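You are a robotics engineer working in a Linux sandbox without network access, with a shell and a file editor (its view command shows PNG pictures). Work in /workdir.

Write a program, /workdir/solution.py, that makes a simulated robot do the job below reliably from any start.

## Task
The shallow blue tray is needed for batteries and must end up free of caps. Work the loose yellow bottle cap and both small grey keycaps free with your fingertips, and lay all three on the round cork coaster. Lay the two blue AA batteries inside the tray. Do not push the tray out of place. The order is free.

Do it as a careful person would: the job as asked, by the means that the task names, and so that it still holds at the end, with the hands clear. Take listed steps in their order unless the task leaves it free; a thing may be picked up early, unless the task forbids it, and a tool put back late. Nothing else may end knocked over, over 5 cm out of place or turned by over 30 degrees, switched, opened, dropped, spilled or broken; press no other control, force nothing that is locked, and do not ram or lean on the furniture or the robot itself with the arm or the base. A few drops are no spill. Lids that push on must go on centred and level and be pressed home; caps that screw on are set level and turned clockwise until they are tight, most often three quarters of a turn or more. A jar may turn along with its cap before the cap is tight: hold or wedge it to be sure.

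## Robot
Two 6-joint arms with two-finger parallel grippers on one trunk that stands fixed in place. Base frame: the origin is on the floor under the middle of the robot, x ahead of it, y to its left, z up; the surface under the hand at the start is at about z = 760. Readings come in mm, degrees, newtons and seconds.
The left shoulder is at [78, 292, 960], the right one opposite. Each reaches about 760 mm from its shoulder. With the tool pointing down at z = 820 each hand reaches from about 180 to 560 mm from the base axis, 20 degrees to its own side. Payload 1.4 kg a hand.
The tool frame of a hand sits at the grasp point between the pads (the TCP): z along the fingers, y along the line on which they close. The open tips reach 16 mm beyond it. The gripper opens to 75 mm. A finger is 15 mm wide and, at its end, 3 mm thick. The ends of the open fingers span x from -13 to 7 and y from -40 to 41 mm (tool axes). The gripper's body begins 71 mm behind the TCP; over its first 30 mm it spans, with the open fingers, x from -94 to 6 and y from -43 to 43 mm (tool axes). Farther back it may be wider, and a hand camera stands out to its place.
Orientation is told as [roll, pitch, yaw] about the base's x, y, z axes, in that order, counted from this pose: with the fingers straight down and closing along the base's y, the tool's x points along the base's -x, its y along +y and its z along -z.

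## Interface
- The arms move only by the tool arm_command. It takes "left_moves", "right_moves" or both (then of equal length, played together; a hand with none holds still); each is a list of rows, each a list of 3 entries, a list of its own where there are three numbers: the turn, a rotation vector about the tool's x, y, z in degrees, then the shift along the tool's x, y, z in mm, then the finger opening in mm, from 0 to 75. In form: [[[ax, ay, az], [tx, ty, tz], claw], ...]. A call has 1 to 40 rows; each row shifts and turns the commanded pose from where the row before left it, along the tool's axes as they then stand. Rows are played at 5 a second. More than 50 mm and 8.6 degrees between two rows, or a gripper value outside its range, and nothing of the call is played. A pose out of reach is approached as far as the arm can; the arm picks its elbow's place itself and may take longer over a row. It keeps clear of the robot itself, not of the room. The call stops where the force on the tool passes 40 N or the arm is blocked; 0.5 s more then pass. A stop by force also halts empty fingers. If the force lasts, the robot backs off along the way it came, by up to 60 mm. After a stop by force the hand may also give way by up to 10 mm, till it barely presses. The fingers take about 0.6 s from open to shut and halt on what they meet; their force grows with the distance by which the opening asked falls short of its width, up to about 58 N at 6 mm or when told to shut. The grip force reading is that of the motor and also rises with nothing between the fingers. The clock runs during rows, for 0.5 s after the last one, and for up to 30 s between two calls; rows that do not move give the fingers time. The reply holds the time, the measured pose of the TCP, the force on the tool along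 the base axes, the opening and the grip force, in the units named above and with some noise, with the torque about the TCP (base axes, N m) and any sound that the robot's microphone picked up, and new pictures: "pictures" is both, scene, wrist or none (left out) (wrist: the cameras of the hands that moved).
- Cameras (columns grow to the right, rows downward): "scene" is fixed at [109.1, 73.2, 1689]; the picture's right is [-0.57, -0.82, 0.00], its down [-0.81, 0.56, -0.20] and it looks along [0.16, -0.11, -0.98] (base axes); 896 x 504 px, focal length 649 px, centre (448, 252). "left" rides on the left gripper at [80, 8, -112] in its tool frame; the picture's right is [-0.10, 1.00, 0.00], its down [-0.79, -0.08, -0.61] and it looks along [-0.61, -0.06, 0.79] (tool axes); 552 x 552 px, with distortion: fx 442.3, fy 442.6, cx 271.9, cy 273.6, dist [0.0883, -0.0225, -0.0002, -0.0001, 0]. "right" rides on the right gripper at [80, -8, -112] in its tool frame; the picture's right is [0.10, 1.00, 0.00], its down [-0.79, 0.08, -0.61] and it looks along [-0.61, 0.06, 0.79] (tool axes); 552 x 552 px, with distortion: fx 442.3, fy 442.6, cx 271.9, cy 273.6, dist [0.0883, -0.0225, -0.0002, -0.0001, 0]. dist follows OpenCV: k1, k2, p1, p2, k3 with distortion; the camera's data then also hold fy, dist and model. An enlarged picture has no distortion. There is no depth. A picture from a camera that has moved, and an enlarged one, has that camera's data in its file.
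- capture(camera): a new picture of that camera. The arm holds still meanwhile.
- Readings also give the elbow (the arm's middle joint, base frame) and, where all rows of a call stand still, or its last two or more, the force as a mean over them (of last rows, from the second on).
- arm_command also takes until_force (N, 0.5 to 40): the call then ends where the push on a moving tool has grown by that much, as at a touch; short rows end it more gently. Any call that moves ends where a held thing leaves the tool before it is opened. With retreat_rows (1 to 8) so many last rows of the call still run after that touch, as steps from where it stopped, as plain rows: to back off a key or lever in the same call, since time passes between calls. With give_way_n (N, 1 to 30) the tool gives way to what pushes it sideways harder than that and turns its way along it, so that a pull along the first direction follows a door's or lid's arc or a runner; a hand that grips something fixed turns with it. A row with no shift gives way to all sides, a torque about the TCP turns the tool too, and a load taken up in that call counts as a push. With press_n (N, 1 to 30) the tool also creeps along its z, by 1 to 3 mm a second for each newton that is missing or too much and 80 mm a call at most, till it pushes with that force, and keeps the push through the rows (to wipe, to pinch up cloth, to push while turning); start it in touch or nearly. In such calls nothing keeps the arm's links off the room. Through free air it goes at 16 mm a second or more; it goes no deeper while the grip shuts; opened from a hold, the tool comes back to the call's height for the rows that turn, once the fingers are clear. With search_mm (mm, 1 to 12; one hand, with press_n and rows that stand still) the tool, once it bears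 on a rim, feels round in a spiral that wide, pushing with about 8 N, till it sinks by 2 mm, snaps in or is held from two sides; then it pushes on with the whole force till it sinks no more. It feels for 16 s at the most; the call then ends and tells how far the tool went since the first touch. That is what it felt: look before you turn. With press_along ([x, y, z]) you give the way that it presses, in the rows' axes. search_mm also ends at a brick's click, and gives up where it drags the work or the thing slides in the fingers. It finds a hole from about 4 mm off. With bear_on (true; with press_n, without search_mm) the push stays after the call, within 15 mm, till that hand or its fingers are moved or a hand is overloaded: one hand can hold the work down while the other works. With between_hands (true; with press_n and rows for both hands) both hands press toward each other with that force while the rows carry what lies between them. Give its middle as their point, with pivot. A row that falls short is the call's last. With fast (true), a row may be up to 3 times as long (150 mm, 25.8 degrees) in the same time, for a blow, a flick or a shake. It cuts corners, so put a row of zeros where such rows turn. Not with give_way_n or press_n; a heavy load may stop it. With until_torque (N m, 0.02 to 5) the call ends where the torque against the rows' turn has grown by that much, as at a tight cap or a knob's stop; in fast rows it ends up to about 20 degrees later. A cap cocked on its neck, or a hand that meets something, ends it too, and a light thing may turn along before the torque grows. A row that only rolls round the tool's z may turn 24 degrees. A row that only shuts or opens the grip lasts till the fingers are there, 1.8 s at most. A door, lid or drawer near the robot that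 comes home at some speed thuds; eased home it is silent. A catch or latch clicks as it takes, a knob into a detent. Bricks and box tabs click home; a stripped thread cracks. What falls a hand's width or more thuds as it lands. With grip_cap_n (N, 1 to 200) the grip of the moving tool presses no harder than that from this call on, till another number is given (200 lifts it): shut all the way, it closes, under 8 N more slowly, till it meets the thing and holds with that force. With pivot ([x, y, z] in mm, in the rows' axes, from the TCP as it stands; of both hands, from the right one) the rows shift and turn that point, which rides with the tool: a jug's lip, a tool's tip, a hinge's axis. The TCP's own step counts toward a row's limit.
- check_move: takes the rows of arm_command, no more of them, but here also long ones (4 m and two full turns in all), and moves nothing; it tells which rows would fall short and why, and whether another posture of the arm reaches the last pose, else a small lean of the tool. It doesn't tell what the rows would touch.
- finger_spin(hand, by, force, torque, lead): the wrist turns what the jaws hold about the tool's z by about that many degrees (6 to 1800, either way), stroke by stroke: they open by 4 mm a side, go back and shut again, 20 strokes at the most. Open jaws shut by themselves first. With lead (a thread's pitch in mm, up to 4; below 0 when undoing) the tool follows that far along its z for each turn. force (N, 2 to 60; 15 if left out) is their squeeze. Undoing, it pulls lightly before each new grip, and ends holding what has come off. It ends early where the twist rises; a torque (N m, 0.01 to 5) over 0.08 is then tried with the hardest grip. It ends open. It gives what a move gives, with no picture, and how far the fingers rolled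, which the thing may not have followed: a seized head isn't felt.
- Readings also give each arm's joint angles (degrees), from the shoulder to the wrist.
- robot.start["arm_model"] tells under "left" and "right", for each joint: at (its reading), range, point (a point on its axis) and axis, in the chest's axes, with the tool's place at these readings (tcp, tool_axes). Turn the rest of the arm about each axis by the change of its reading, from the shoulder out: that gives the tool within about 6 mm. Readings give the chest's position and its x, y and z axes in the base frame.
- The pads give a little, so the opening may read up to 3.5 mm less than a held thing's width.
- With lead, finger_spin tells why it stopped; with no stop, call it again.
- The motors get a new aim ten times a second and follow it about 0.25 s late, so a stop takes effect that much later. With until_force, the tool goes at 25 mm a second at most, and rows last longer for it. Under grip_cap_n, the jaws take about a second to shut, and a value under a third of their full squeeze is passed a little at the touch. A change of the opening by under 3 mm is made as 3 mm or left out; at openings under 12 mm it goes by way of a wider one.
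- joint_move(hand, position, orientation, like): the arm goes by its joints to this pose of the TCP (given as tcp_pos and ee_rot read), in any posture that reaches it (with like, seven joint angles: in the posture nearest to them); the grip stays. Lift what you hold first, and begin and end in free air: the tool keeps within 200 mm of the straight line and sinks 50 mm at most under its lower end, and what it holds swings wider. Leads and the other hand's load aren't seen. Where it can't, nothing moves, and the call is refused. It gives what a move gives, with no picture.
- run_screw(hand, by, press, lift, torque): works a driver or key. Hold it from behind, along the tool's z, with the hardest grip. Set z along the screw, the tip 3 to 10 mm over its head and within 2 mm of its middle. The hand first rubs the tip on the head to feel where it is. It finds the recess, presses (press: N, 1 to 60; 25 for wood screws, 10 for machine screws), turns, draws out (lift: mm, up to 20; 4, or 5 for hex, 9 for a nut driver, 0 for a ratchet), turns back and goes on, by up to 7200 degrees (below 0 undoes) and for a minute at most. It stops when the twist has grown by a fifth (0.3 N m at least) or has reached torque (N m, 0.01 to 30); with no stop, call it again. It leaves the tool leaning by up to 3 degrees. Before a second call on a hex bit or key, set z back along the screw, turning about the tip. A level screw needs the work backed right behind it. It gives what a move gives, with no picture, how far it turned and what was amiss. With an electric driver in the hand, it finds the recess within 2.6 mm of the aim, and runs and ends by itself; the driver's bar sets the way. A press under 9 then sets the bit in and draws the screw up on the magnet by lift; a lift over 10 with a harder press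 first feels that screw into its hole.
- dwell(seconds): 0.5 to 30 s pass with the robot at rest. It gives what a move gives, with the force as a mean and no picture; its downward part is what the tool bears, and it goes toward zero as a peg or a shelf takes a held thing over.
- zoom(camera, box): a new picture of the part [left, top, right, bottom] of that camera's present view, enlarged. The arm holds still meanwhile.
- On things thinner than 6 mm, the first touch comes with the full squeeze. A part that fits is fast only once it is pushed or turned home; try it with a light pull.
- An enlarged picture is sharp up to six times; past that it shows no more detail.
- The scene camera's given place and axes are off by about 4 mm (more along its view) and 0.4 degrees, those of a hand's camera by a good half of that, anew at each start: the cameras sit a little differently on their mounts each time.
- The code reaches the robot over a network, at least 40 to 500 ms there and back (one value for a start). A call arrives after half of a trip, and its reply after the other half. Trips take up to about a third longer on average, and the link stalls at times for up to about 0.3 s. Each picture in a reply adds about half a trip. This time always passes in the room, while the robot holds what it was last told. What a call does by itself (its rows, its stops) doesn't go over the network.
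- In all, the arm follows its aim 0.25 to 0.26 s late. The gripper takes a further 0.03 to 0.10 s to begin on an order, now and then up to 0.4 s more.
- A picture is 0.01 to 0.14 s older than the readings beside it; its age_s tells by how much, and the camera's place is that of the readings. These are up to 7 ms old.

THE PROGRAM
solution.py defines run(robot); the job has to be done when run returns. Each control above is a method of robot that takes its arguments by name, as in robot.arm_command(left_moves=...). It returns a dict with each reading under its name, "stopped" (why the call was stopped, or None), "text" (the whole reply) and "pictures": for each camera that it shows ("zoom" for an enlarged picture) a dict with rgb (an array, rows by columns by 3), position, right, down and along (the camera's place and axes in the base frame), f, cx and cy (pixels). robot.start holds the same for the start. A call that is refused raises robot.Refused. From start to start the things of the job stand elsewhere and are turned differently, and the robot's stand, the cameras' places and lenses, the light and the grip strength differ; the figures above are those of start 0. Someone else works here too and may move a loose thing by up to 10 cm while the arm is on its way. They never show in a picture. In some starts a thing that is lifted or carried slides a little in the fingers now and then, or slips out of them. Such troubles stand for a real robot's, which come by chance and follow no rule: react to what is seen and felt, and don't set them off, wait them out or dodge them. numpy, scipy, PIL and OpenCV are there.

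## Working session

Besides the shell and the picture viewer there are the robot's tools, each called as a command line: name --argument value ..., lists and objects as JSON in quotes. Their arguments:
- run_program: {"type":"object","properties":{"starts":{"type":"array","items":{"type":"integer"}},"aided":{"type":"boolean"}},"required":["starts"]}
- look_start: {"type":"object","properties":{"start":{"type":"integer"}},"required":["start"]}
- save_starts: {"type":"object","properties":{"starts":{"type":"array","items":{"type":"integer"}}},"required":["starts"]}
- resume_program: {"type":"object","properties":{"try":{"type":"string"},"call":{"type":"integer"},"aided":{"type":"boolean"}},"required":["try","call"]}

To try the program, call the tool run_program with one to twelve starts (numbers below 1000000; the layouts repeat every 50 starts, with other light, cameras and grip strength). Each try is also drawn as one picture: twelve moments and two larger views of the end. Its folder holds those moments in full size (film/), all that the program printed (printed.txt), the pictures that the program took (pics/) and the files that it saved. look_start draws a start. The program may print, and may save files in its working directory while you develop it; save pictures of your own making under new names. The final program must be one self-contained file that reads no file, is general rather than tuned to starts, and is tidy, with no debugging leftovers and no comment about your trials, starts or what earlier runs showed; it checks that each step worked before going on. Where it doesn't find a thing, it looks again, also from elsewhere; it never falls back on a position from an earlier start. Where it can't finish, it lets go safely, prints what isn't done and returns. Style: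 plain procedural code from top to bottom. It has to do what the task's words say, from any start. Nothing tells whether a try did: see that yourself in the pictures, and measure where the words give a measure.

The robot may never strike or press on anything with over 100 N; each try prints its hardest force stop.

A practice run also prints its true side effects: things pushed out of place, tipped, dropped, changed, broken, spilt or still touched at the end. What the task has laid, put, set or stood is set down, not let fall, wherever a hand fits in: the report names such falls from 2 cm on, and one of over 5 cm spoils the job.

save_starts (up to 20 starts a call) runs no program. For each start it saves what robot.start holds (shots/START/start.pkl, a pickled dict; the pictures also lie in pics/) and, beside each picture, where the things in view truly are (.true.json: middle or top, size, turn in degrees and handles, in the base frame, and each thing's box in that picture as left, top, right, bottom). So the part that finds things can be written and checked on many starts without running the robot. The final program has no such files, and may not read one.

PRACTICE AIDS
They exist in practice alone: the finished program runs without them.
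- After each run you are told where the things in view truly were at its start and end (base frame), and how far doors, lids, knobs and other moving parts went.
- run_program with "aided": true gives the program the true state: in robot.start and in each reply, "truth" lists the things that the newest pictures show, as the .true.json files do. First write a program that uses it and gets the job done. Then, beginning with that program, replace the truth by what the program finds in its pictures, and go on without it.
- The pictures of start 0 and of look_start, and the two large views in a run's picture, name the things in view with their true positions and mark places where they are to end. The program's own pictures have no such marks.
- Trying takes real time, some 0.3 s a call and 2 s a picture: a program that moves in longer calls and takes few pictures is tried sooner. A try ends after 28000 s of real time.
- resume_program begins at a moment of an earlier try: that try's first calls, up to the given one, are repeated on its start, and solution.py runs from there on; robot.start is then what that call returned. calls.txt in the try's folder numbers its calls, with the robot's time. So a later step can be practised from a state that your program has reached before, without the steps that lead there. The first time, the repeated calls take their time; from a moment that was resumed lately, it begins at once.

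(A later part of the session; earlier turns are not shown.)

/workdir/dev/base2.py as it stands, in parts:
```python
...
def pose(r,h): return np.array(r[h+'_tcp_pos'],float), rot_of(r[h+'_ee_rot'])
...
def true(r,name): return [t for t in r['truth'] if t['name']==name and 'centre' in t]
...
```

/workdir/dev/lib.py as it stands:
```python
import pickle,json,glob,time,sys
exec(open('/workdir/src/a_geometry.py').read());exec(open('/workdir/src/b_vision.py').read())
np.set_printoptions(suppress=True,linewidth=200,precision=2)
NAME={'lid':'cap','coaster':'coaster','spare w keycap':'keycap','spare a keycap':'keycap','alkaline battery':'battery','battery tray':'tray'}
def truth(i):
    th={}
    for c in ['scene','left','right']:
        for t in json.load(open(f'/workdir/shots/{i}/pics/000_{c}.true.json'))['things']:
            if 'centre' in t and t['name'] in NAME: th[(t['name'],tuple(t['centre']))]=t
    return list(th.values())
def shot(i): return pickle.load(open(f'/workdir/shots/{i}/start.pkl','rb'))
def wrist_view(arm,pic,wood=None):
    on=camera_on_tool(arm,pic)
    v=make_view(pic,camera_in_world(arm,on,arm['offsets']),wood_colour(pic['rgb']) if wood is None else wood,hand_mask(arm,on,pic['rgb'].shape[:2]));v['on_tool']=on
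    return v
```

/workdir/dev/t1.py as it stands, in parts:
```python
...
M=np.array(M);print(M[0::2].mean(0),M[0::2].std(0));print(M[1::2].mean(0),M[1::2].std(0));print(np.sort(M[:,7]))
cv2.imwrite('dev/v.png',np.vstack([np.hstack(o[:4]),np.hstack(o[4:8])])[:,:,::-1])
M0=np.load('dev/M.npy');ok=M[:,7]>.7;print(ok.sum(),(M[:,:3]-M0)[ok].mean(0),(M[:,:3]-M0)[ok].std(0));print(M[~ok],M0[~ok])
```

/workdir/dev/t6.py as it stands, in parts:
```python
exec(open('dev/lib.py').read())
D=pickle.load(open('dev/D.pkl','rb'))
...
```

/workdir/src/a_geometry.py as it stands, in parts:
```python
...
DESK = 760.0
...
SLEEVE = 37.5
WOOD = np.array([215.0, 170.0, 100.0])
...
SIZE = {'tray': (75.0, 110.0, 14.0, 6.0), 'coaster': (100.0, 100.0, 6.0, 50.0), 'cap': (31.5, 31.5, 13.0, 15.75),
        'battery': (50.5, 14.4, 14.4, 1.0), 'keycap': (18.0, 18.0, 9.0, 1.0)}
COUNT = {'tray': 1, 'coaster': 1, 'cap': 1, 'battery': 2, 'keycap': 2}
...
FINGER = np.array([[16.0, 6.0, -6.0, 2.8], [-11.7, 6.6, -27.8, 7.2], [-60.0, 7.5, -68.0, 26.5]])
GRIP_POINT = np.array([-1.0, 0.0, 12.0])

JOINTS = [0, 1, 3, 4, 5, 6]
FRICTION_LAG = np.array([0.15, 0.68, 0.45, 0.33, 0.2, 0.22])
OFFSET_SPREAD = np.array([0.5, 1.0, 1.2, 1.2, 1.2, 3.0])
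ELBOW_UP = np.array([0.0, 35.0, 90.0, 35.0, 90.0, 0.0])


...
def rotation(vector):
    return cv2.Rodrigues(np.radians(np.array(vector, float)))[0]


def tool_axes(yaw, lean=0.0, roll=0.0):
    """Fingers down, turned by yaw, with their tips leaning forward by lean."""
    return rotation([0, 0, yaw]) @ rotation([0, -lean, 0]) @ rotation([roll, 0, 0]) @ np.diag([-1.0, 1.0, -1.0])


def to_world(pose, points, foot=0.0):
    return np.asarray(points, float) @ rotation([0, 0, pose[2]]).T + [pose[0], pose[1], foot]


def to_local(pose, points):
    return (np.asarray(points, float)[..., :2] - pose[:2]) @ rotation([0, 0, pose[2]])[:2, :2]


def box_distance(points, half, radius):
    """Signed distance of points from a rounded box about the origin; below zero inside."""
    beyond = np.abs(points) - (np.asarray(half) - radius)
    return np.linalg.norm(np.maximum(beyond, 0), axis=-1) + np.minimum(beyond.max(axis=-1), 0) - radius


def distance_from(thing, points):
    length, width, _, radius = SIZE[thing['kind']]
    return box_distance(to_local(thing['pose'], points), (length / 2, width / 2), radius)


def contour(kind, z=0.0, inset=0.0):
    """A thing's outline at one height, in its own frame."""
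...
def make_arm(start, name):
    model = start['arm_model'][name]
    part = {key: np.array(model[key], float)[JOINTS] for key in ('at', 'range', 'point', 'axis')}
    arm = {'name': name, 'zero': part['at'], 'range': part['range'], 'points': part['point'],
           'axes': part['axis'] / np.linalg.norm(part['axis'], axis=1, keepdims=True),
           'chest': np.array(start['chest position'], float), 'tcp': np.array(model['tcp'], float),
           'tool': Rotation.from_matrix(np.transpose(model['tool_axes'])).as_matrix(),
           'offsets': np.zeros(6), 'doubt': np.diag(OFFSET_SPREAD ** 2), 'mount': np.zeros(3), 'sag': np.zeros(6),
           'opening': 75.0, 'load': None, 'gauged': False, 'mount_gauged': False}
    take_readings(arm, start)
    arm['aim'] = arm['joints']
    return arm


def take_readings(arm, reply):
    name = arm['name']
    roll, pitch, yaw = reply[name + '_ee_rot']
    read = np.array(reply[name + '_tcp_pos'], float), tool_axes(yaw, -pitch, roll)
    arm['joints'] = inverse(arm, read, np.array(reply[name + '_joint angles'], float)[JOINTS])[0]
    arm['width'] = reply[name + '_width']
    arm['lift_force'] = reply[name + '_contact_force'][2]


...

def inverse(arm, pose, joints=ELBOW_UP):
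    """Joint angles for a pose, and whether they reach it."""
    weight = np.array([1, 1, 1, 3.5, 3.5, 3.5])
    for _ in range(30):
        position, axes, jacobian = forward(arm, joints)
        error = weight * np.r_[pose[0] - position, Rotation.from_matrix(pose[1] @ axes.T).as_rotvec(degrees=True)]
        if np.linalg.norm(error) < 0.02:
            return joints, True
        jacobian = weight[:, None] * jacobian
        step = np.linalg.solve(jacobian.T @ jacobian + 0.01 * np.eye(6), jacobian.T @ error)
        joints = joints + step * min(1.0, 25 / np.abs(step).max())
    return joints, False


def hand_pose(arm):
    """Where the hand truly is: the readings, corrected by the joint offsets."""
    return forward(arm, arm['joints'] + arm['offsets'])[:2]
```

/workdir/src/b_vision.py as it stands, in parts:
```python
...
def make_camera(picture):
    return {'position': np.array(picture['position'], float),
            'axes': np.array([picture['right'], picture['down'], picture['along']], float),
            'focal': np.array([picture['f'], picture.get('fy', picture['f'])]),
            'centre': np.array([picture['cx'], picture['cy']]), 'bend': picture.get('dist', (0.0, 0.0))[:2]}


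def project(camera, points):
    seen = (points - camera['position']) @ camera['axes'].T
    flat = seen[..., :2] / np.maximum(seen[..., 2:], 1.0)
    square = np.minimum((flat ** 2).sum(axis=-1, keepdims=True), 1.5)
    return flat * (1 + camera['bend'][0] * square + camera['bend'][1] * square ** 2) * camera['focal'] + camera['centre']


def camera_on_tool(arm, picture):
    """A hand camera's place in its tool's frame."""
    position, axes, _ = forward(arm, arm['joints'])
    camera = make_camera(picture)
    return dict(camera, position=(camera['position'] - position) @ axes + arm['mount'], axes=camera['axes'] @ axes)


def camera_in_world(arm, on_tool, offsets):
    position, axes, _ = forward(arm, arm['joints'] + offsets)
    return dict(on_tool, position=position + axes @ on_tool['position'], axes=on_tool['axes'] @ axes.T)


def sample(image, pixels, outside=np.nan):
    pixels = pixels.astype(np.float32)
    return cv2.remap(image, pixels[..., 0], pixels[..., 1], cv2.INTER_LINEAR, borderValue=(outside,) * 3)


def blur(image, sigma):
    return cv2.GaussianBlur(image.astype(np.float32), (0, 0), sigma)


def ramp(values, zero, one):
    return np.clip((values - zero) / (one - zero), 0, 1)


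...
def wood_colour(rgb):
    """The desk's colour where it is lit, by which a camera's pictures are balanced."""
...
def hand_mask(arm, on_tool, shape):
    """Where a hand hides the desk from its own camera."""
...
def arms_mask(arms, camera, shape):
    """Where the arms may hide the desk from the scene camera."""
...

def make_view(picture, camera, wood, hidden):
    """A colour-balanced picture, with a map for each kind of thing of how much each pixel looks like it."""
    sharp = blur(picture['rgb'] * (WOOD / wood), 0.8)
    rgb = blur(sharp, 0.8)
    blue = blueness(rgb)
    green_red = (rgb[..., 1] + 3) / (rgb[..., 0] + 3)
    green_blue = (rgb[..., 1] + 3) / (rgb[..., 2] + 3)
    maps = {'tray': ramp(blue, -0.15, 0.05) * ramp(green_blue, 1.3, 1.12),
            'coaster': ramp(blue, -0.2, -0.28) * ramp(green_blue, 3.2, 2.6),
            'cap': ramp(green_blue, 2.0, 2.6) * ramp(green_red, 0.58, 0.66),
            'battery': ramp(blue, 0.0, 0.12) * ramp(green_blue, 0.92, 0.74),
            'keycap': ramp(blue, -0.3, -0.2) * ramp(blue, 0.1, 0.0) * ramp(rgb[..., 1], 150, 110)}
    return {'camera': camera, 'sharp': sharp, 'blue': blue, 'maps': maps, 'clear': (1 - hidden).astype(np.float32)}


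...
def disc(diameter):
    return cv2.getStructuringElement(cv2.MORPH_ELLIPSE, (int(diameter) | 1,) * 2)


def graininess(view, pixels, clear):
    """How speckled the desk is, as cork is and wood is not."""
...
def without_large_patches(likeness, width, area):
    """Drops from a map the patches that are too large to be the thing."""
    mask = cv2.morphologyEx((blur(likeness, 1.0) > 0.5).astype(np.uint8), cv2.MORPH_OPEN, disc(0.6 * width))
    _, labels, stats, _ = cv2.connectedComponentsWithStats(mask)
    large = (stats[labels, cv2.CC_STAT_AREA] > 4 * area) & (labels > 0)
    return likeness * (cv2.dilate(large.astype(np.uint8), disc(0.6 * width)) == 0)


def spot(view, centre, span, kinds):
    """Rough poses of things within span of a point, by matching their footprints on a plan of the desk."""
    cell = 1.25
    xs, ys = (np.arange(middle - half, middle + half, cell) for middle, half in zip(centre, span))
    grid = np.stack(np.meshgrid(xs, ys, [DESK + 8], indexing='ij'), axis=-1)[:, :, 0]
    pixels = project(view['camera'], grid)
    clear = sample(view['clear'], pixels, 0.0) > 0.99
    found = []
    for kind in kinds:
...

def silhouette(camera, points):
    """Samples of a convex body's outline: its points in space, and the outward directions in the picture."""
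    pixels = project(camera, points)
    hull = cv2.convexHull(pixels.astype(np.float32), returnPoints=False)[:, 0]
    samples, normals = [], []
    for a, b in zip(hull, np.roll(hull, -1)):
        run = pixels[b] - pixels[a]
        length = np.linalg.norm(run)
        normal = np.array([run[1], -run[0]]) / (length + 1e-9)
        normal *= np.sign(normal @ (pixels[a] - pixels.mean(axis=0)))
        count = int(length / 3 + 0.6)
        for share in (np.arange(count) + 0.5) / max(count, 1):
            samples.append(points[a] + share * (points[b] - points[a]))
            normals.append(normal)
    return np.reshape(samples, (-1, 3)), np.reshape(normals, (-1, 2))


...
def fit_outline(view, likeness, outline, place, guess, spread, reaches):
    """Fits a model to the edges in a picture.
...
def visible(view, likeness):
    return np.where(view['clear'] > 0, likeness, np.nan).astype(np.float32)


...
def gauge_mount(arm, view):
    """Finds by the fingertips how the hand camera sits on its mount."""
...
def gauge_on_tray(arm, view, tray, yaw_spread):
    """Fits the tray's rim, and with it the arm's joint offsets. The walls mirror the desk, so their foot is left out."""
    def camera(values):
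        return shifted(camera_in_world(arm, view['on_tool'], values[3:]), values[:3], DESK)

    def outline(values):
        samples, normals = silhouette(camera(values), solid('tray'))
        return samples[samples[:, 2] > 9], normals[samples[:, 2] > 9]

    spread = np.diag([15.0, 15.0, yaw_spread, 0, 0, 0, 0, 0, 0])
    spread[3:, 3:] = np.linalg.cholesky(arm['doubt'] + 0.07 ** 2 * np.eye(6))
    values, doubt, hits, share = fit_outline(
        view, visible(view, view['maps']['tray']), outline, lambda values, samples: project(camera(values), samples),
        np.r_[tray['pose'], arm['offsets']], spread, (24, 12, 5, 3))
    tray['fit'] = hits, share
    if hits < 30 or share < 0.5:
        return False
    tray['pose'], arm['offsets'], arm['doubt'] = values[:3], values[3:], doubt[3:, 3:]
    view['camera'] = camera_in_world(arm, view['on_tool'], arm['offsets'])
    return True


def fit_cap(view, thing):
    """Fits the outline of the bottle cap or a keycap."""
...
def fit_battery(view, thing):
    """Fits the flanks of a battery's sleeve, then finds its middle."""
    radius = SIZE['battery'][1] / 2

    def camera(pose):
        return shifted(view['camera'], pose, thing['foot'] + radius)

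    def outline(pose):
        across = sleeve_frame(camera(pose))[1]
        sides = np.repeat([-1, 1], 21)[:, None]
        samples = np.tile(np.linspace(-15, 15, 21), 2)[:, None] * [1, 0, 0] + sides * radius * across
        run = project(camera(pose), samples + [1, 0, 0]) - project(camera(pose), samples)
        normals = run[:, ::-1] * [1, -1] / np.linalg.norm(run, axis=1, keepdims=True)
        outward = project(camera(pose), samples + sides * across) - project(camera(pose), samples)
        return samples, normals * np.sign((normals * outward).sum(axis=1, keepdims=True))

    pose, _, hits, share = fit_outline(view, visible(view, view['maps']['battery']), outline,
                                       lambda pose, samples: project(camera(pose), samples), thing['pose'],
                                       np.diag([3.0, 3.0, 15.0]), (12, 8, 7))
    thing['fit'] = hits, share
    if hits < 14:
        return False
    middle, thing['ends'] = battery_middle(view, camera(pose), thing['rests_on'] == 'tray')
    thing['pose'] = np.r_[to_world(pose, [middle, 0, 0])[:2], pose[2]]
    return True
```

```bash
cd /workdir; python - <<'E'
p='src/a_geometry.py';s=open(p).read()
s=s.replace("GRIP_POINT = np.array([-1.0, 0.0, 12.0])","""GRIP_POINT = np.array([2.0, 0.0, 13.0])
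GRIP_FORCE = 14.0
RELEASE_GAP = 3.5
HOVER = 20.0
CARRY = 28.0""")
s=s.replace('''    """Fingers down, turned by yaw, with their tips leaning forward by lean."""
    return rotation([0, 0, yaw]) @ rotation([0, -lean, 0]) @ rotation([roll, 0, 0]) @ np.diag([-1.0, 1.0, -1.0])
''','''    """Fingers down, with their tips leaning forward by lean and to the left by roll, all turned by yaw."""
    return rotation([0, 0, yaw]) @ rotation([roll, 0, 0]) @ rotation([0, -lean, 0]) @ FINGERS_DOWN


def turn_between(axes, other):
    """The rotation vector, in the first axes, that leads to the other ones."""
    return Rotation.from_matrix(axes.T @ other).as_rotvec(degrees=True)


def raised(pose, height):
    return pose[0] + [0, 0, height], pose[1]


def apart(a, b):
    return float(np.hypot(a[0] - b[0], a[1] - b[1]))


def wrapped(angle, period=360.0):
    return (angle + period / 2) % period - period / 2
''')
s=s.replace("JOINTS = [0, 1, 3, 4, 5, 6]","FINGERS_DOWN = np.diag([-1.0, 1.0, -1.0])\nJOINTS = [0, 1, 3, 4, 5, 6]")
s=s.replace("""    roll, pitch, yaw = reply[name + '_ee_rot']
    read = np.array(reply[name + '_tcp_pos'], float), tool_axes(yaw, -pitch, roll)
""","""    axes = Rotation.from_euler('xyz', reply[name + '_ee_rot'], degrees=True).as_matrix() @ FINGERS_DOWN
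    read = np.array(reply[name + '_tcp_pos'], float), axes
""")
s=s.replace("def inverse(arm, pose, joints=ELBOW_UP):","def inverse(arm, pose, joints):")
s=s.replace("Rotation.from_matrix(pose[1] @ axes.T).as_rotvec(degrees=True)]","axes @ turn_between(axes, pose[1])]")
s=s.replace("ELBOW_UP = np.array([0.0, 35.0, 90.0, 35.0, 90.0, 0.0])","ELBOW_UP = np.array([0.0, 35.0, 90.0, 35.0, 90.0, 0.0])\nJOINT_MARGIN = np.array([[10, 10], [10, 10], [22, 12], [12, 14], [25, 25], [10, 10]])")
s=s.replace("""'opening': 75.0, 'load': None, 'gauged': False, 'mount_gauged': False}""","""'side': 1 if name == 'left' else -1, 'opening': 75.0, 'load': None, 'parked': False, 'gauged': False,
           'mount_gauged': False}""")
s+='''

def bearing(arm, point):
    """The direction of a point from the arm's first axis."""
    way = np.asarray(point)[:2] - (arm['chest'] + arm['points'][0])[:2]
    return np.degrees(np.arctan2(way[1], way[0]))


def joints_for(arm, pose):
    """Elbow-up joint angles for a pose, and whether they reach it."""
    way = bearing(arm, pose[0])
    twist = wrapped(np.degrees(np.arctan2(-pose[1][0, 1], pose[1][1, 1])) - way)
    return inverse(arm, pose, ELBOW_UP + [-arm['side'] * way, 0, 0, 0, 0, arm['side'] * twist])


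def reaches(arm, pose):
    joints, reached = joints_for(arm, pose)
    spare = np.c_[joints - arm['range'][:, 0], arm['range'][:, 1] - joints]
    return reached and bool((spare > JOINT_MARGIN).all())
'''
open(p,'w').write(s)

p='src/b_vision.py';s=open(p).read()
old=s[s.index("def spot(view"):s.index("def silhouette(")]
new='''def seen_share(view, thing):
    """How much of a thing's place shows in a view."""
    rim = contour(thing['kind'], 8.0, -1.0)
    points = to_world(thing['pose'], np.vstack([rim, (rim + np.roll(rim, 1, axis=0)) * [0.35, 0.35, 0.5]]), DESK)
    return float(sample(view['clear'], project(view['camera'], points)[None], 0.0).mean())


def spot(view, kind):
    """Rough poses of things of one kind, by matching their footprint on a plan of the desk."""
    cell = 1.25
    xs, ys = (np.arange(middle - half, middle + half, cell) for middle, half in zip(view['middle'], view['span']))
    grid = np.stack(np.meshgrid(xs, ys, [DESK + 8], indexing='ij'), axis=-1)[:, :, 0]
    pixels = project(view['camera'], grid)
    clear = sample(view['clear'], pixels, 0.0) > 0.99
    length, width, _, radius = SIZE[kind]
    length = SLEEVE if kind == 'battery' else length
    likeness = sample(view['maps'][kind], pixels, 0.0) * clear
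    if kind == 'coaster':
        likeness = likeness * graininess(view, pixels, clear)
    likeness = without_large_patches(likeness, min(width, 30) / cell, length * width / cell ** 2)
    likeness = np.where(clear, likeness, 0.2).astype(np.float32)

    def zones(pose, points):
        edge = box_distance(to_local(pose, points), (length / 2, width / 2), radius)
        return edge < 0, (edge > 2) & (edge < 8)

    extent = int(0.7 * max(length, width) / cell) + 6
    steps = np.arange(-extent, extent + 1) * cell
    patch = np.stack(np.meshgrid(steps, steps, indexing='ij'), axis=-1)
    yaws = {'tray': np.arange(-90, 90, 6), 'battery': np.arange(-90, 90, 12)}.get(kind, [0])
    matches = []
    for yaw in yaws:
        inside, around = zones(np.array([0, 0, yaw]), patch)
        matches.append(cv2.filter2D(likeness, -1, inside / inside.sum() - around / around.sum()))
    match, best_yaw = np.max(matches, axis=0), np.argmax(matches, axis=0)
    found = []
    while len(found) < COUNT[kind] + 3 and match.max() > 0.25:
        peak = np.unravel_index(match.argmax(), match.shape)
        thing = {'kind': kind, 'pose': np.r_[grid[peak][:2], yaws[best_yaw[peak]]]}
        inside, around = (likeness[zone & clear].sum() / ((zone & clear).sum() + 1) for zone in zones(thing['pose'], grid))
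        found.append(dict(thing, score=float(inside - around), seen=seen_share(view, thing)))
        match[distance_from(thing, grid) < 0.35 * width] = 0
    return found


'''
s=s.replace(old,new)
s=s.replace("""def make_view(picture, camera, wood, hidden):
    \"\"\"A colour-balanced picture, with a map for each kind of thing of how much each pixel looks like it.\"\"\"
    sharp = blur(picture['rgb'] * (WOOD / wood), 0.8)""","""def make_view(picture, camera, hidden, middle, span):
    \"\"\"A colour-balanced picture of a part of the desk, with a map for each kind of thing of what looks like it.\"\"\"
    sharp = blur(picture['rgb'] * (WOOD / wood_colour(picture['rgb'])), 0.8)""")
s=s.replace("""    return {'camera': camera, 'sharp': sharp, 'blue': blue, 'maps': maps, 'clear': (1 - hidden).astype(np.float32)}
""","""    return {'camera': camera, 'sharp': sharp, 'blue': blue, 'maps': maps, 'clear': (1 - hidden).astype(np.float32),
            'middle': middle, 'span': span}


def hand_view(arm, picture):
    on_tool = camera_on_tool(arm, picture)
    camera = camera_in_world(arm, on_tool, arm['offsets'])
    position, axes = hand_pose(arm)
    middle = position + axes[:, 2] * (DESK - position[2]) / axes[2, 2]
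    span = 0.85 * np.linalg.norm(camera['position'] - middle)
    view = make_view(picture, camera, hand_mask(arm, on_tool, picture['rgb'].shape[:2]), middle[:2], (span, span))
    return dict(view, on_tool=on_tool)


def scene_view(arms, picture):
    camera = make_camera(picture)
    return make_view(picture, camera, arms_mask(arms, camera, picture['rgb'].shape[:2]), (400, 0), (260, 440))
""")
open(p,'w').write(s)
p='dev/lib.py';s=open(p).read()
s=s[:s.index("def wrist_view")]+"wrist_view=hand_view\n"
open(p,'w').write(s)
E
cat > dev/t7.py <<'E'
exec(open('dev/lib.py').read())
# detection on the starts' wrist pictures, matched by picture boxes
rows=[]
for i in range(40):
    s=shot(i)
    for h in('left','right'):
        arm=make_arm(s,h);v=hand_view(arm,s['pictures'][h]);gauge_mount(arm,v);v=hand_view(arm,s['pictures'][h])
        tr=[t for t in json.load(open(f'shots/{i}/pics/000_{h}.true.json'))['things'] if t['name'] in NAME and 'centre' in t]
        bk=[k for k in tr[0] if 'box' in k][0] if tr else None
        for kind in SIZE:
            f=spot(v,kind);T=[t for t in tr if NAME[t['name']]==kind];used=set()
            for x in f:
                uv=project(v['camera'],np.r_[x['pose'][:2],768]);hit=[k for k,t in enumerate(T) if t[bk][0]-3<uv[0]<t[bk][2]+3 and t[bk][1]-3<uv[1]<t[bk][3]+3]
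                if not hit and kind in('tray','coaster'): hit=[k for k,t in enumerate(T) if apart(t['centre'],x['pose'])<50]
                used|=set(hit);x['fit']=(0,0);x['foot']=DESK if kind=='battery' else DESK+3.6;x['rests_on']='desk' if kind=='battery' or not hit else 'tray'
                if x['seen']>.85:
                    if kind=='battery':fit_battery(v,x)
                    elif kind in('cap','keycap'):fit_cap(v,x)
                rows.append((kind,bool(hit),i,h,x['score'],x['seen'],*x['fit'],np.linalg.norm(v['camera']['position']-np.r_[x['pose'][:2],768]),*uv))
            for k,t in enumerate(T):
                b=t[bk];c=v['clear'][max(int(b[1]),0):int(b[3])+1,max(int(b[0]),0):int(b[2])+1]
                if k not in used and c.size and c.mean()>.9 and min(b[:2])>1 and b[2]<550: rows.append((kind,None,i,h,0,0,0,0,0,(b[0]+b[2])/2,(b[1]+b[3])/2))
pickle.dump(rows,open('dev/rows.pkl','wb'))
E
cat > dev/t8.py <<'E'
import pickle,numpy as np
np.set_printoptions(suppress=True,linewidth=220,precision=2)
rows=pickle.load(open('dev/rows.pkl','rb'))
for kind in('tray','coaster','cap','keycap','battery'):
    lim=.45 if kind=='coaster' else .85
    P=np.array([r[4:9] for r in rows if r[0]==kind and r[1] and r[5]>lim]);N=[r for r in rows if r[0]==kind and r[1] is False and r[5]>lim]
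    print(kind,len(P),'score pct',np.percentile(P[:,0],[0,5,20,50]),'share',np.percentile(P[:,3],[0,5,20,50]),'hits',np.percentile(P[:,2],[0,5,50]),'dist',np.percentile(P[:,4],[0,50,100]).round(),'missed',[(r[2],r[3][0]) for r in rows if r[0]==kind and r[1] is None])
    print('   false',len(N),[(r[2],r[3][0],round(r[4],2),round(r[7],2)) for r in sorted(N,key=lambda r:-r[4]-r[7])[:8]])
E
time python dev/t7.py; python dev/t8.py
```

```text
Traceback (most recent call last):
  File "/workdir/dev/t7.py", line 21, in <module>
    b=t[bk];c=v['clear'][max(int(b[1]),0):int(b[3])+1,max(int(b[0]),0):int(b[2])+1]
      ~^^^^
KeyError: 'box'

real	0m1.289s
user	0m1.288s
sys	0m0.144s
Traceback (most recent call last):
  File "/workdir/dev/t8.py", line 3, in <module>
    rows=pickle.load(open('dev/rows.pkl','rb'))
                     ~~~~^^^^^^^^^^^^^^^^^^^^^
FileNotFoundError: [Errno 2] No such file or directory: 'dev/rows.pkl'
```

```bash
cd /workdir; python - <<'E'
import json
for t in json.load(open('shots/0/pics/000_left.true.json'))['things'][:5]: print(str(t)[:330])
E
```

```text
{'name': 'lid', 'centre': [450.0, -25.0, 770.0], 'size': [32.0, 32.0, 13.0], 'yaw': 180.0, 'tilt': 0, 'foot_top_z': [764.0, 777.0], 'box': [46, 231, 96, 275]}
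{'name': 'coaster', 'centre': [374.0, 208.0, 763.0], 'size': [100.0, 100.0, 6.0], 'yaw': 2.0, 'tilt': 0, 'foot_top_z': [760.0, 766.0], 'box': [299, -12, 474, 171]}
{'name': 'spare w keycap', 'centre': [465.0, 28.0, 768.0], 'size': [18.0, 18.0, 9.0], 'yaw': 180.0, 'tilt': 0, 'foot_top_z': [764.0, 773.0]}
{'name': 'spare a keycap', 'centre': [435.0, 28.0, 768.0], 'size': [18.0, 18.0, 9.0], 'yaw': 180.0, 'tilt': 0, 'foot_top_z': [764.0, 773.0], 'box': [119, 211, 150, 238]}
{'name': 'alkaline battery', 'centre': [410.0, -224.0, 767.0], 'size': [50.0, 14.0, 15.0], 'yaw': 129.0, 'tilt': 0, 'foot_top_z': [760.0, 774.0]}
```

```bash
cd /workdir; sed -i "s/if t\['name'\] in NAME and 'centre' in t\]/if t['name'] in NAME and 'centre' in t and 'box' in t]/" dev/t7.py; time python dev/t7.py; python dev/t8.py
```

```text
tray 19 score pct [0.42 0.6  0.67 0.76] share [0. 0. 0. 0.] hits [0. 0. 0.] dist [333. 394. 490.] missed []
   false 1 [(14, 'l', 0.97, 0)]
coaster 39 score pct [0.6  0.6  0.69 0.79] share [0. 0. 0. 0.] hits [0. 0. 0.] dist [278. 351. 414.] missed []
   false 12 [(7, 'l', 0.47, 0), (15, 'l', 0.44, 0), (34, 'r', 0.38, 0), (2, 'l', 0.38, 0), (1, 'l', 0.37, 0), (22, 'l', 0.35, 0), (38, 'l', 0.35, 0), (24, 'l', 0.3, 0)]
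cap 38 score pct [0.69 0.77 0.82 0.88] share [0.61 0.67 0.94 1.  ] hits [23.  27.7 49.5] dist [332. 374. 493.] missed []
   false 3 [(19, 'l', 0.34, np.float64(0.38)), (24, 'l', 0.36, np.float64(0.3)), (30, 'r', 0.21, 0.0)]
keycap 86 score pct [0.47 0.5  0.58 0.75] share [0.48 0.56 0.79 0.9 ] hits [15. 16. 22.] dist [318. 398. 482.] missed []
   false 167 [(4, 'l', 0.72, np.float64(0.65)), (9, 'r', 0.76, np.float64(0.59)), (16, 'l', 0.62, np.float64(0.71)), (2, 'r', 0.46, np.float64(0.83)), (0, 'l', 0.74, np.float64(0.55)), (21, 'l', 0.59, np.float64(0.68)), (7, 'l', 0.64, np.float64(0.59)), (13, 'r', 0.67, np.float64(0.52))]
battery 88 score pct [0.25 0.26 0.29 0.52] share [0.   0.19 0.32 0.79] hits [ 0.  8. 33.] dist [290. 372. 491.] missed [(13, 'r')]
   false 32 [(8, 'l', 0.69, np.float64(0.64)), (3, 'l', 0.73, np.float64(0.5)), (3, 'l', 0.63, np.float64(0.54)), (7, 'l', 0.31, np.float64(0.83)), (2, 'l', 0.64, np.float64(0.5)), (21, 'l', 0.61, np.float64(0.5)), (11, 'l', 0.27, np.float64(0.76)), (9, 'l', 0.52, np.float64(0.5))]
real	1m28.916s
user	1m24.889s
sys	0m1.734s
```

```bash
cd /workdir; cat > dev/t9.py <<'E'
exec(open('dev/lib.py').read())
rows=pickle.load(open('dev/rows.pkl','rb'))
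def crop(r,half=30):
    im=cv2.copyMakeBorder(shot(r[2])['pictures']['left' if r[3]=='left' else 'right']['rgb'],200,200,200,200,0)
    u,v=int(r[9])+200,int(r[10])+200;z=cv2.resize(im[v-half:v+half,u-half:u+half],(120,120),interpolation=cv2.INTER_CUBIC)
    cv2.putText(z,f'{r[4]:.2f} {r[7]:.2f}',(2,12),0,.42,(255,0,0),1);return z
o=[]
def top(kind,hit,n,sg):
    N=[r for r in rows if r[0]==kind and r[1] is hit and r[5]>.85];return sorted(N,key=lambda r:sg*(r[4]+r[7]))[:n]
o+=[crop(r) for r in top('keycap',False,12,-1)]+[crop(r) for r in top('keycap',True,12,1)]+[crop(r,45) for r in top('battery',False,11,-1)]+[crop(r,100) for r in top('tray',False,1,-1)]
B=[r for r in rows if r[0]=='battery' and r[1]];best={}
for r in B:
    k=(r[2],r[3],round(r[9]/150),round(r[10]/150))
    if r[5]>.85 and (k not in best or r[4]>best[k][4]):best[k]=r
o+=[crop(r,45) for r in sorted(best.values(),key=lambda r:r[4])[:24]]
cv2.imwrite('dev/v.png',np.vstack([np.hstack(o[k:k+12]) for k in range(0,60,12)])[:,:,::-1])
E
python dev/t9.py
```

```text
(no output)
```

View /workdir/dev/v.png

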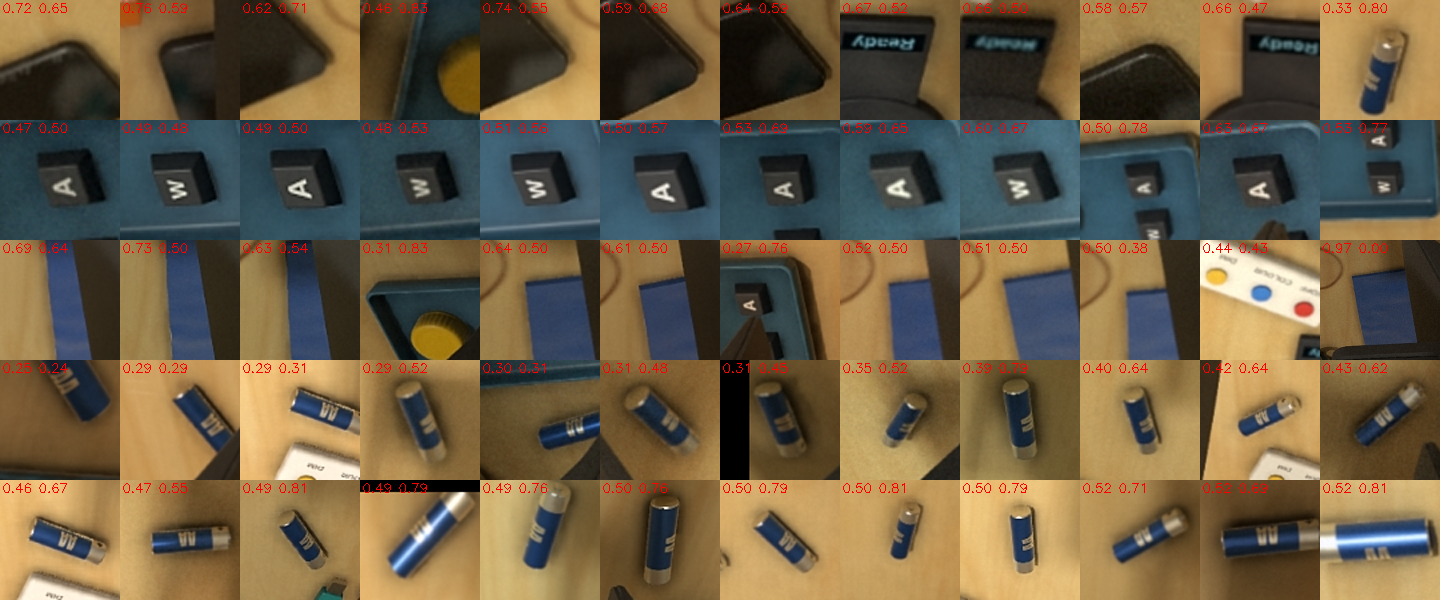

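```bash
cd /workdir; python - <<'E'
p='src/b_vision.py';s=open(p).read()
old=s[s.index("    maps = {'tray'"):s.index("    return {'camera': camera, 'sharp'")]
new="""    maps = {'tray': ramp(blue, -0.15, 0.05) * ramp(green_blue, 1.3, 1.12) * ramp(green_blue, 0.7, 0.82),
            'coaster': ramp(blue, -0.2, -0.28) * ramp(green_blue, 3.2, 2.6),
            'cap': ramp(green_blue, 2.0, 2.6) * ramp(green_red, 0.58, 0.66),
            'battery': ramp(blue, -0.03, 0.09) * ramp(green_blue, 0.92, 0.76),
            'keycap': ramp(blue, -0.3, -0.2) * ramp(blue, 0.1, 0.0) * ramp(rgb[..., 1], 150, 110)}
    maps['ground'] = np.maximum(maps['tray'], ramp(blue, -0.2, -0.28) * ramp(rgb[..., 1], 35, 60))
"""
s=s.replace(old,new)
s=s.replace("""        likeness = likeness * graininess(view, pixels, clear)
""","""        likeness = likeness * graininess(view, pixels, clear)
    if kind in ('battery', 'keycap'):
        likeness = cv2.morphologyEx(likeness, cv2.MORPH_CLOSE, disc(7 / cell))
""")
s=s.replace("""        inside, around = (likeness[zone & clear].sum() / ((zone & clear).sum() + 1) for zone in zones(thing['pose'], grid))
        found.append(dict(thing, score=float(inside - around), seen=seen_share(view, thing)))
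        match[distance_from(thing, grid) < 0.35 * width] = 0
""","""        inside, around = zones(thing['pose'], grid)
        score = likeness[inside & clear].sum() / ((inside & clear).sum() + 1) - likeness[around].mean()
        edge = distance_from(thing, grid)
        alone = ground[(edge > 5) & (edge < 10)].mean()
        found.append(dict(thing, score=float(score), alone=float(alone), seen=seen_share(view, thing)))
        match[edge < 0.35 * width] = 0
""")
s=s.replace("""    length, width, _, radius = SIZE[kind]
    length = SLEEVE if kind""","""    ground = sample(view['maps']['ground'], pixels, 0.0) * clear
    length, width, _, radius = SIZE[kind]
    length = SLEEVE if kind""")
s=s.replace("visible(view, view['maps']['tray'])","visible(view, ramp(view['blue'], -0.15, 0.05))")
s=s.replace("""    pose, _, hits, share = fit_outline(view, visible(view, view['maps']['battery']), outline,""","""    likeness = view['maps']['battery'] if thing['rests_on'] == 'tray' else ramp(view['blue'], -0.3, -0.05)
    pose, _, hits, share = fit_outline(view, visible(view, likeness), outline,""")
open(p,'w').write(s)
E
sed -i "s/768\]),\*uv))/768]),*uv,x['alone']))/" dev/t7.py
cat > dev/t8.py <<'E'
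import pickle,numpy as np
np.set_printoptions(suppress=True,linewidth=220,precision=2)
rows=pickle.load(open('dev/rows.pkl','rb'))
for kind in('tray','coaster','cap','keycap','battery'):
    lim=.45 if kind=='coaster' else .85
    P=np.array([r[4:] for r in rows if r[0]==kind and r[1] and r[5]>lim]);N=[r for r in rows if r[0]==kind and r[1] is False and r[5]>lim and (r[11]>.6 or kind=='coaster')]
    print(kind,len(P),'score',np.percentile(P[:,0],[0,5,20,50]),'share',np.percentile(P[:,3],[0,5,20,50]),'alone',np.percentile(P[:,7],[0,5,20,50]),'missed',[(r[2],r[3][0]) for r in rows if r[0]==kind and r[1] is None])
    print('   false',len(N),[(r[2],r[3][0],round(r[4],2),round(float(r[7]),2),round(r[11],2)) for r in sorted(N,key=lambda r:-r[4]-r[7]-r[11])[:8]])
E
python dev/t7.py; python dev/t8.py
```

```text
tray 19 score [0.42 0.6  0.65 0.74] share [0. 0. 0. 0.] alone [0.67 0.7  0.76 0.83] missed []
   false 0 []
coaster 39 score [0.6  0.62 0.72 0.76] share [0. 0. 0. 0.] alone [0.4  0.48 0.7  0.86] missed []
   false 12 [(22, 'l', 0.35, 0.0, 1.0), (1, 'l', 0.37, 0.0, 0.96), (7, 'l', 0.44, 0.0, 0.76), (19, 'l', 0.25, 0.0, 0.93), (15, 'l', 0.44, 0.0, 0.68), (24, 'l', 0.29, 0.0, 0.78), (2, 'l', 0.34, 0.0, 0.65), (9, 'l', 0.29, 0.0, 0.59)]
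cap 38 score [0.71 0.77 0.82 0.87] share [0.61 0.67 0.94 1.  ] alone [0.51 0.61 0.68 0.85] missed []
   false 0 []
keycap 86 score [0.54 0.57 0.64 0.78] share [0.48 0.56 0.79 0.9 ] alone [0.69 0.73 0.98 1.  ] missed []
   false 113 [(4, 'l', 0.74, 0.65, 0.88), (2, 'r', 0.5, 0.83, 0.84), (32, 'l', 0.6, 0.57, 0.96), (28, 'r', 0.48, 0.69, 0.93), (0, 'l', 0.56, 0.59, 0.94), (13, 'r', 0.67, 0.52, 0.87), (7, 'r', 0.34, 0.8, 0.92), (10, 'r', 0.66, 0.47, 0.86)]
battery 93 score [0.25 0.26 0.29 0.55] share [0.   0.19 0.29 0.83] alone [0.73 0.81 0.92 0.97] missed []
   false 14 [(2, 'l', 0.64, 0.5, 0.72), (16, 'l', 0.5, 0.5, 0.7), (15, 'l', 0.27, 0.5, 0.92), (1, 'r', 0.25, 0.5, 0.92), (1, 'l', 0.26, 0.5, 0.91), (22, 'r', 0.26, 0.5, 0.89), (9, 'l', 0.52, 0.5, 0.61), (28, 'l', 0.25, 0.5, 0.87)]
```

```bash
cd /workdir; cat > dev/t9.py <<'E'
exec(open('dev/lib.py').read())
rows=pickle.load(open('dev/rows.pkl','rb'))
def crop(r,half=30):
    im=cv2.copyMakeBorder(shot(r[2])['pictures']['left' if r[3]=='left' else 'right']['rgb'],200,200,200,200,0)
    u,v=int(r[9])+200,int(r[10])+200;z=cv2.resize(im[v-half:v+half,u-half:u+half],(120,120),interpolation=cv2.INTER_CUBIC)
    cv2.putText(z,f'{r[4]:.2f} {r[7]:.2f} {r[11]:.2f}',(2,12),0,.42,(255,0,0),1);return z
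N=[r for r in rows if r[0]=='keycap' and r[1] is False and r[5]>.85]
o=[crop(r) for r in sorted(N,key=lambda r:-r[4]-r[7]-r[11])[:24]]
B=[r for r in rows if r[0]=='battery' and r[1]];best={}
for r in B:
    k=(r[2],r[3],round(r[9]/150),round(r[10]/150))
    if r[5]>.85 and (k not in best or r[4]>best[k][4]):best[k]=r
o+=[crop(r,45) for r in sorted(best.values(),key=lambda r:r[4])[:12]]
cv2.imwrite('dev/v.png',np.vstack([np.hstack(o[k:k+12]) for k in range(0,36,12)])[:,:,::-1])
E
python dev/t9.py
```

```text
(no output)
```

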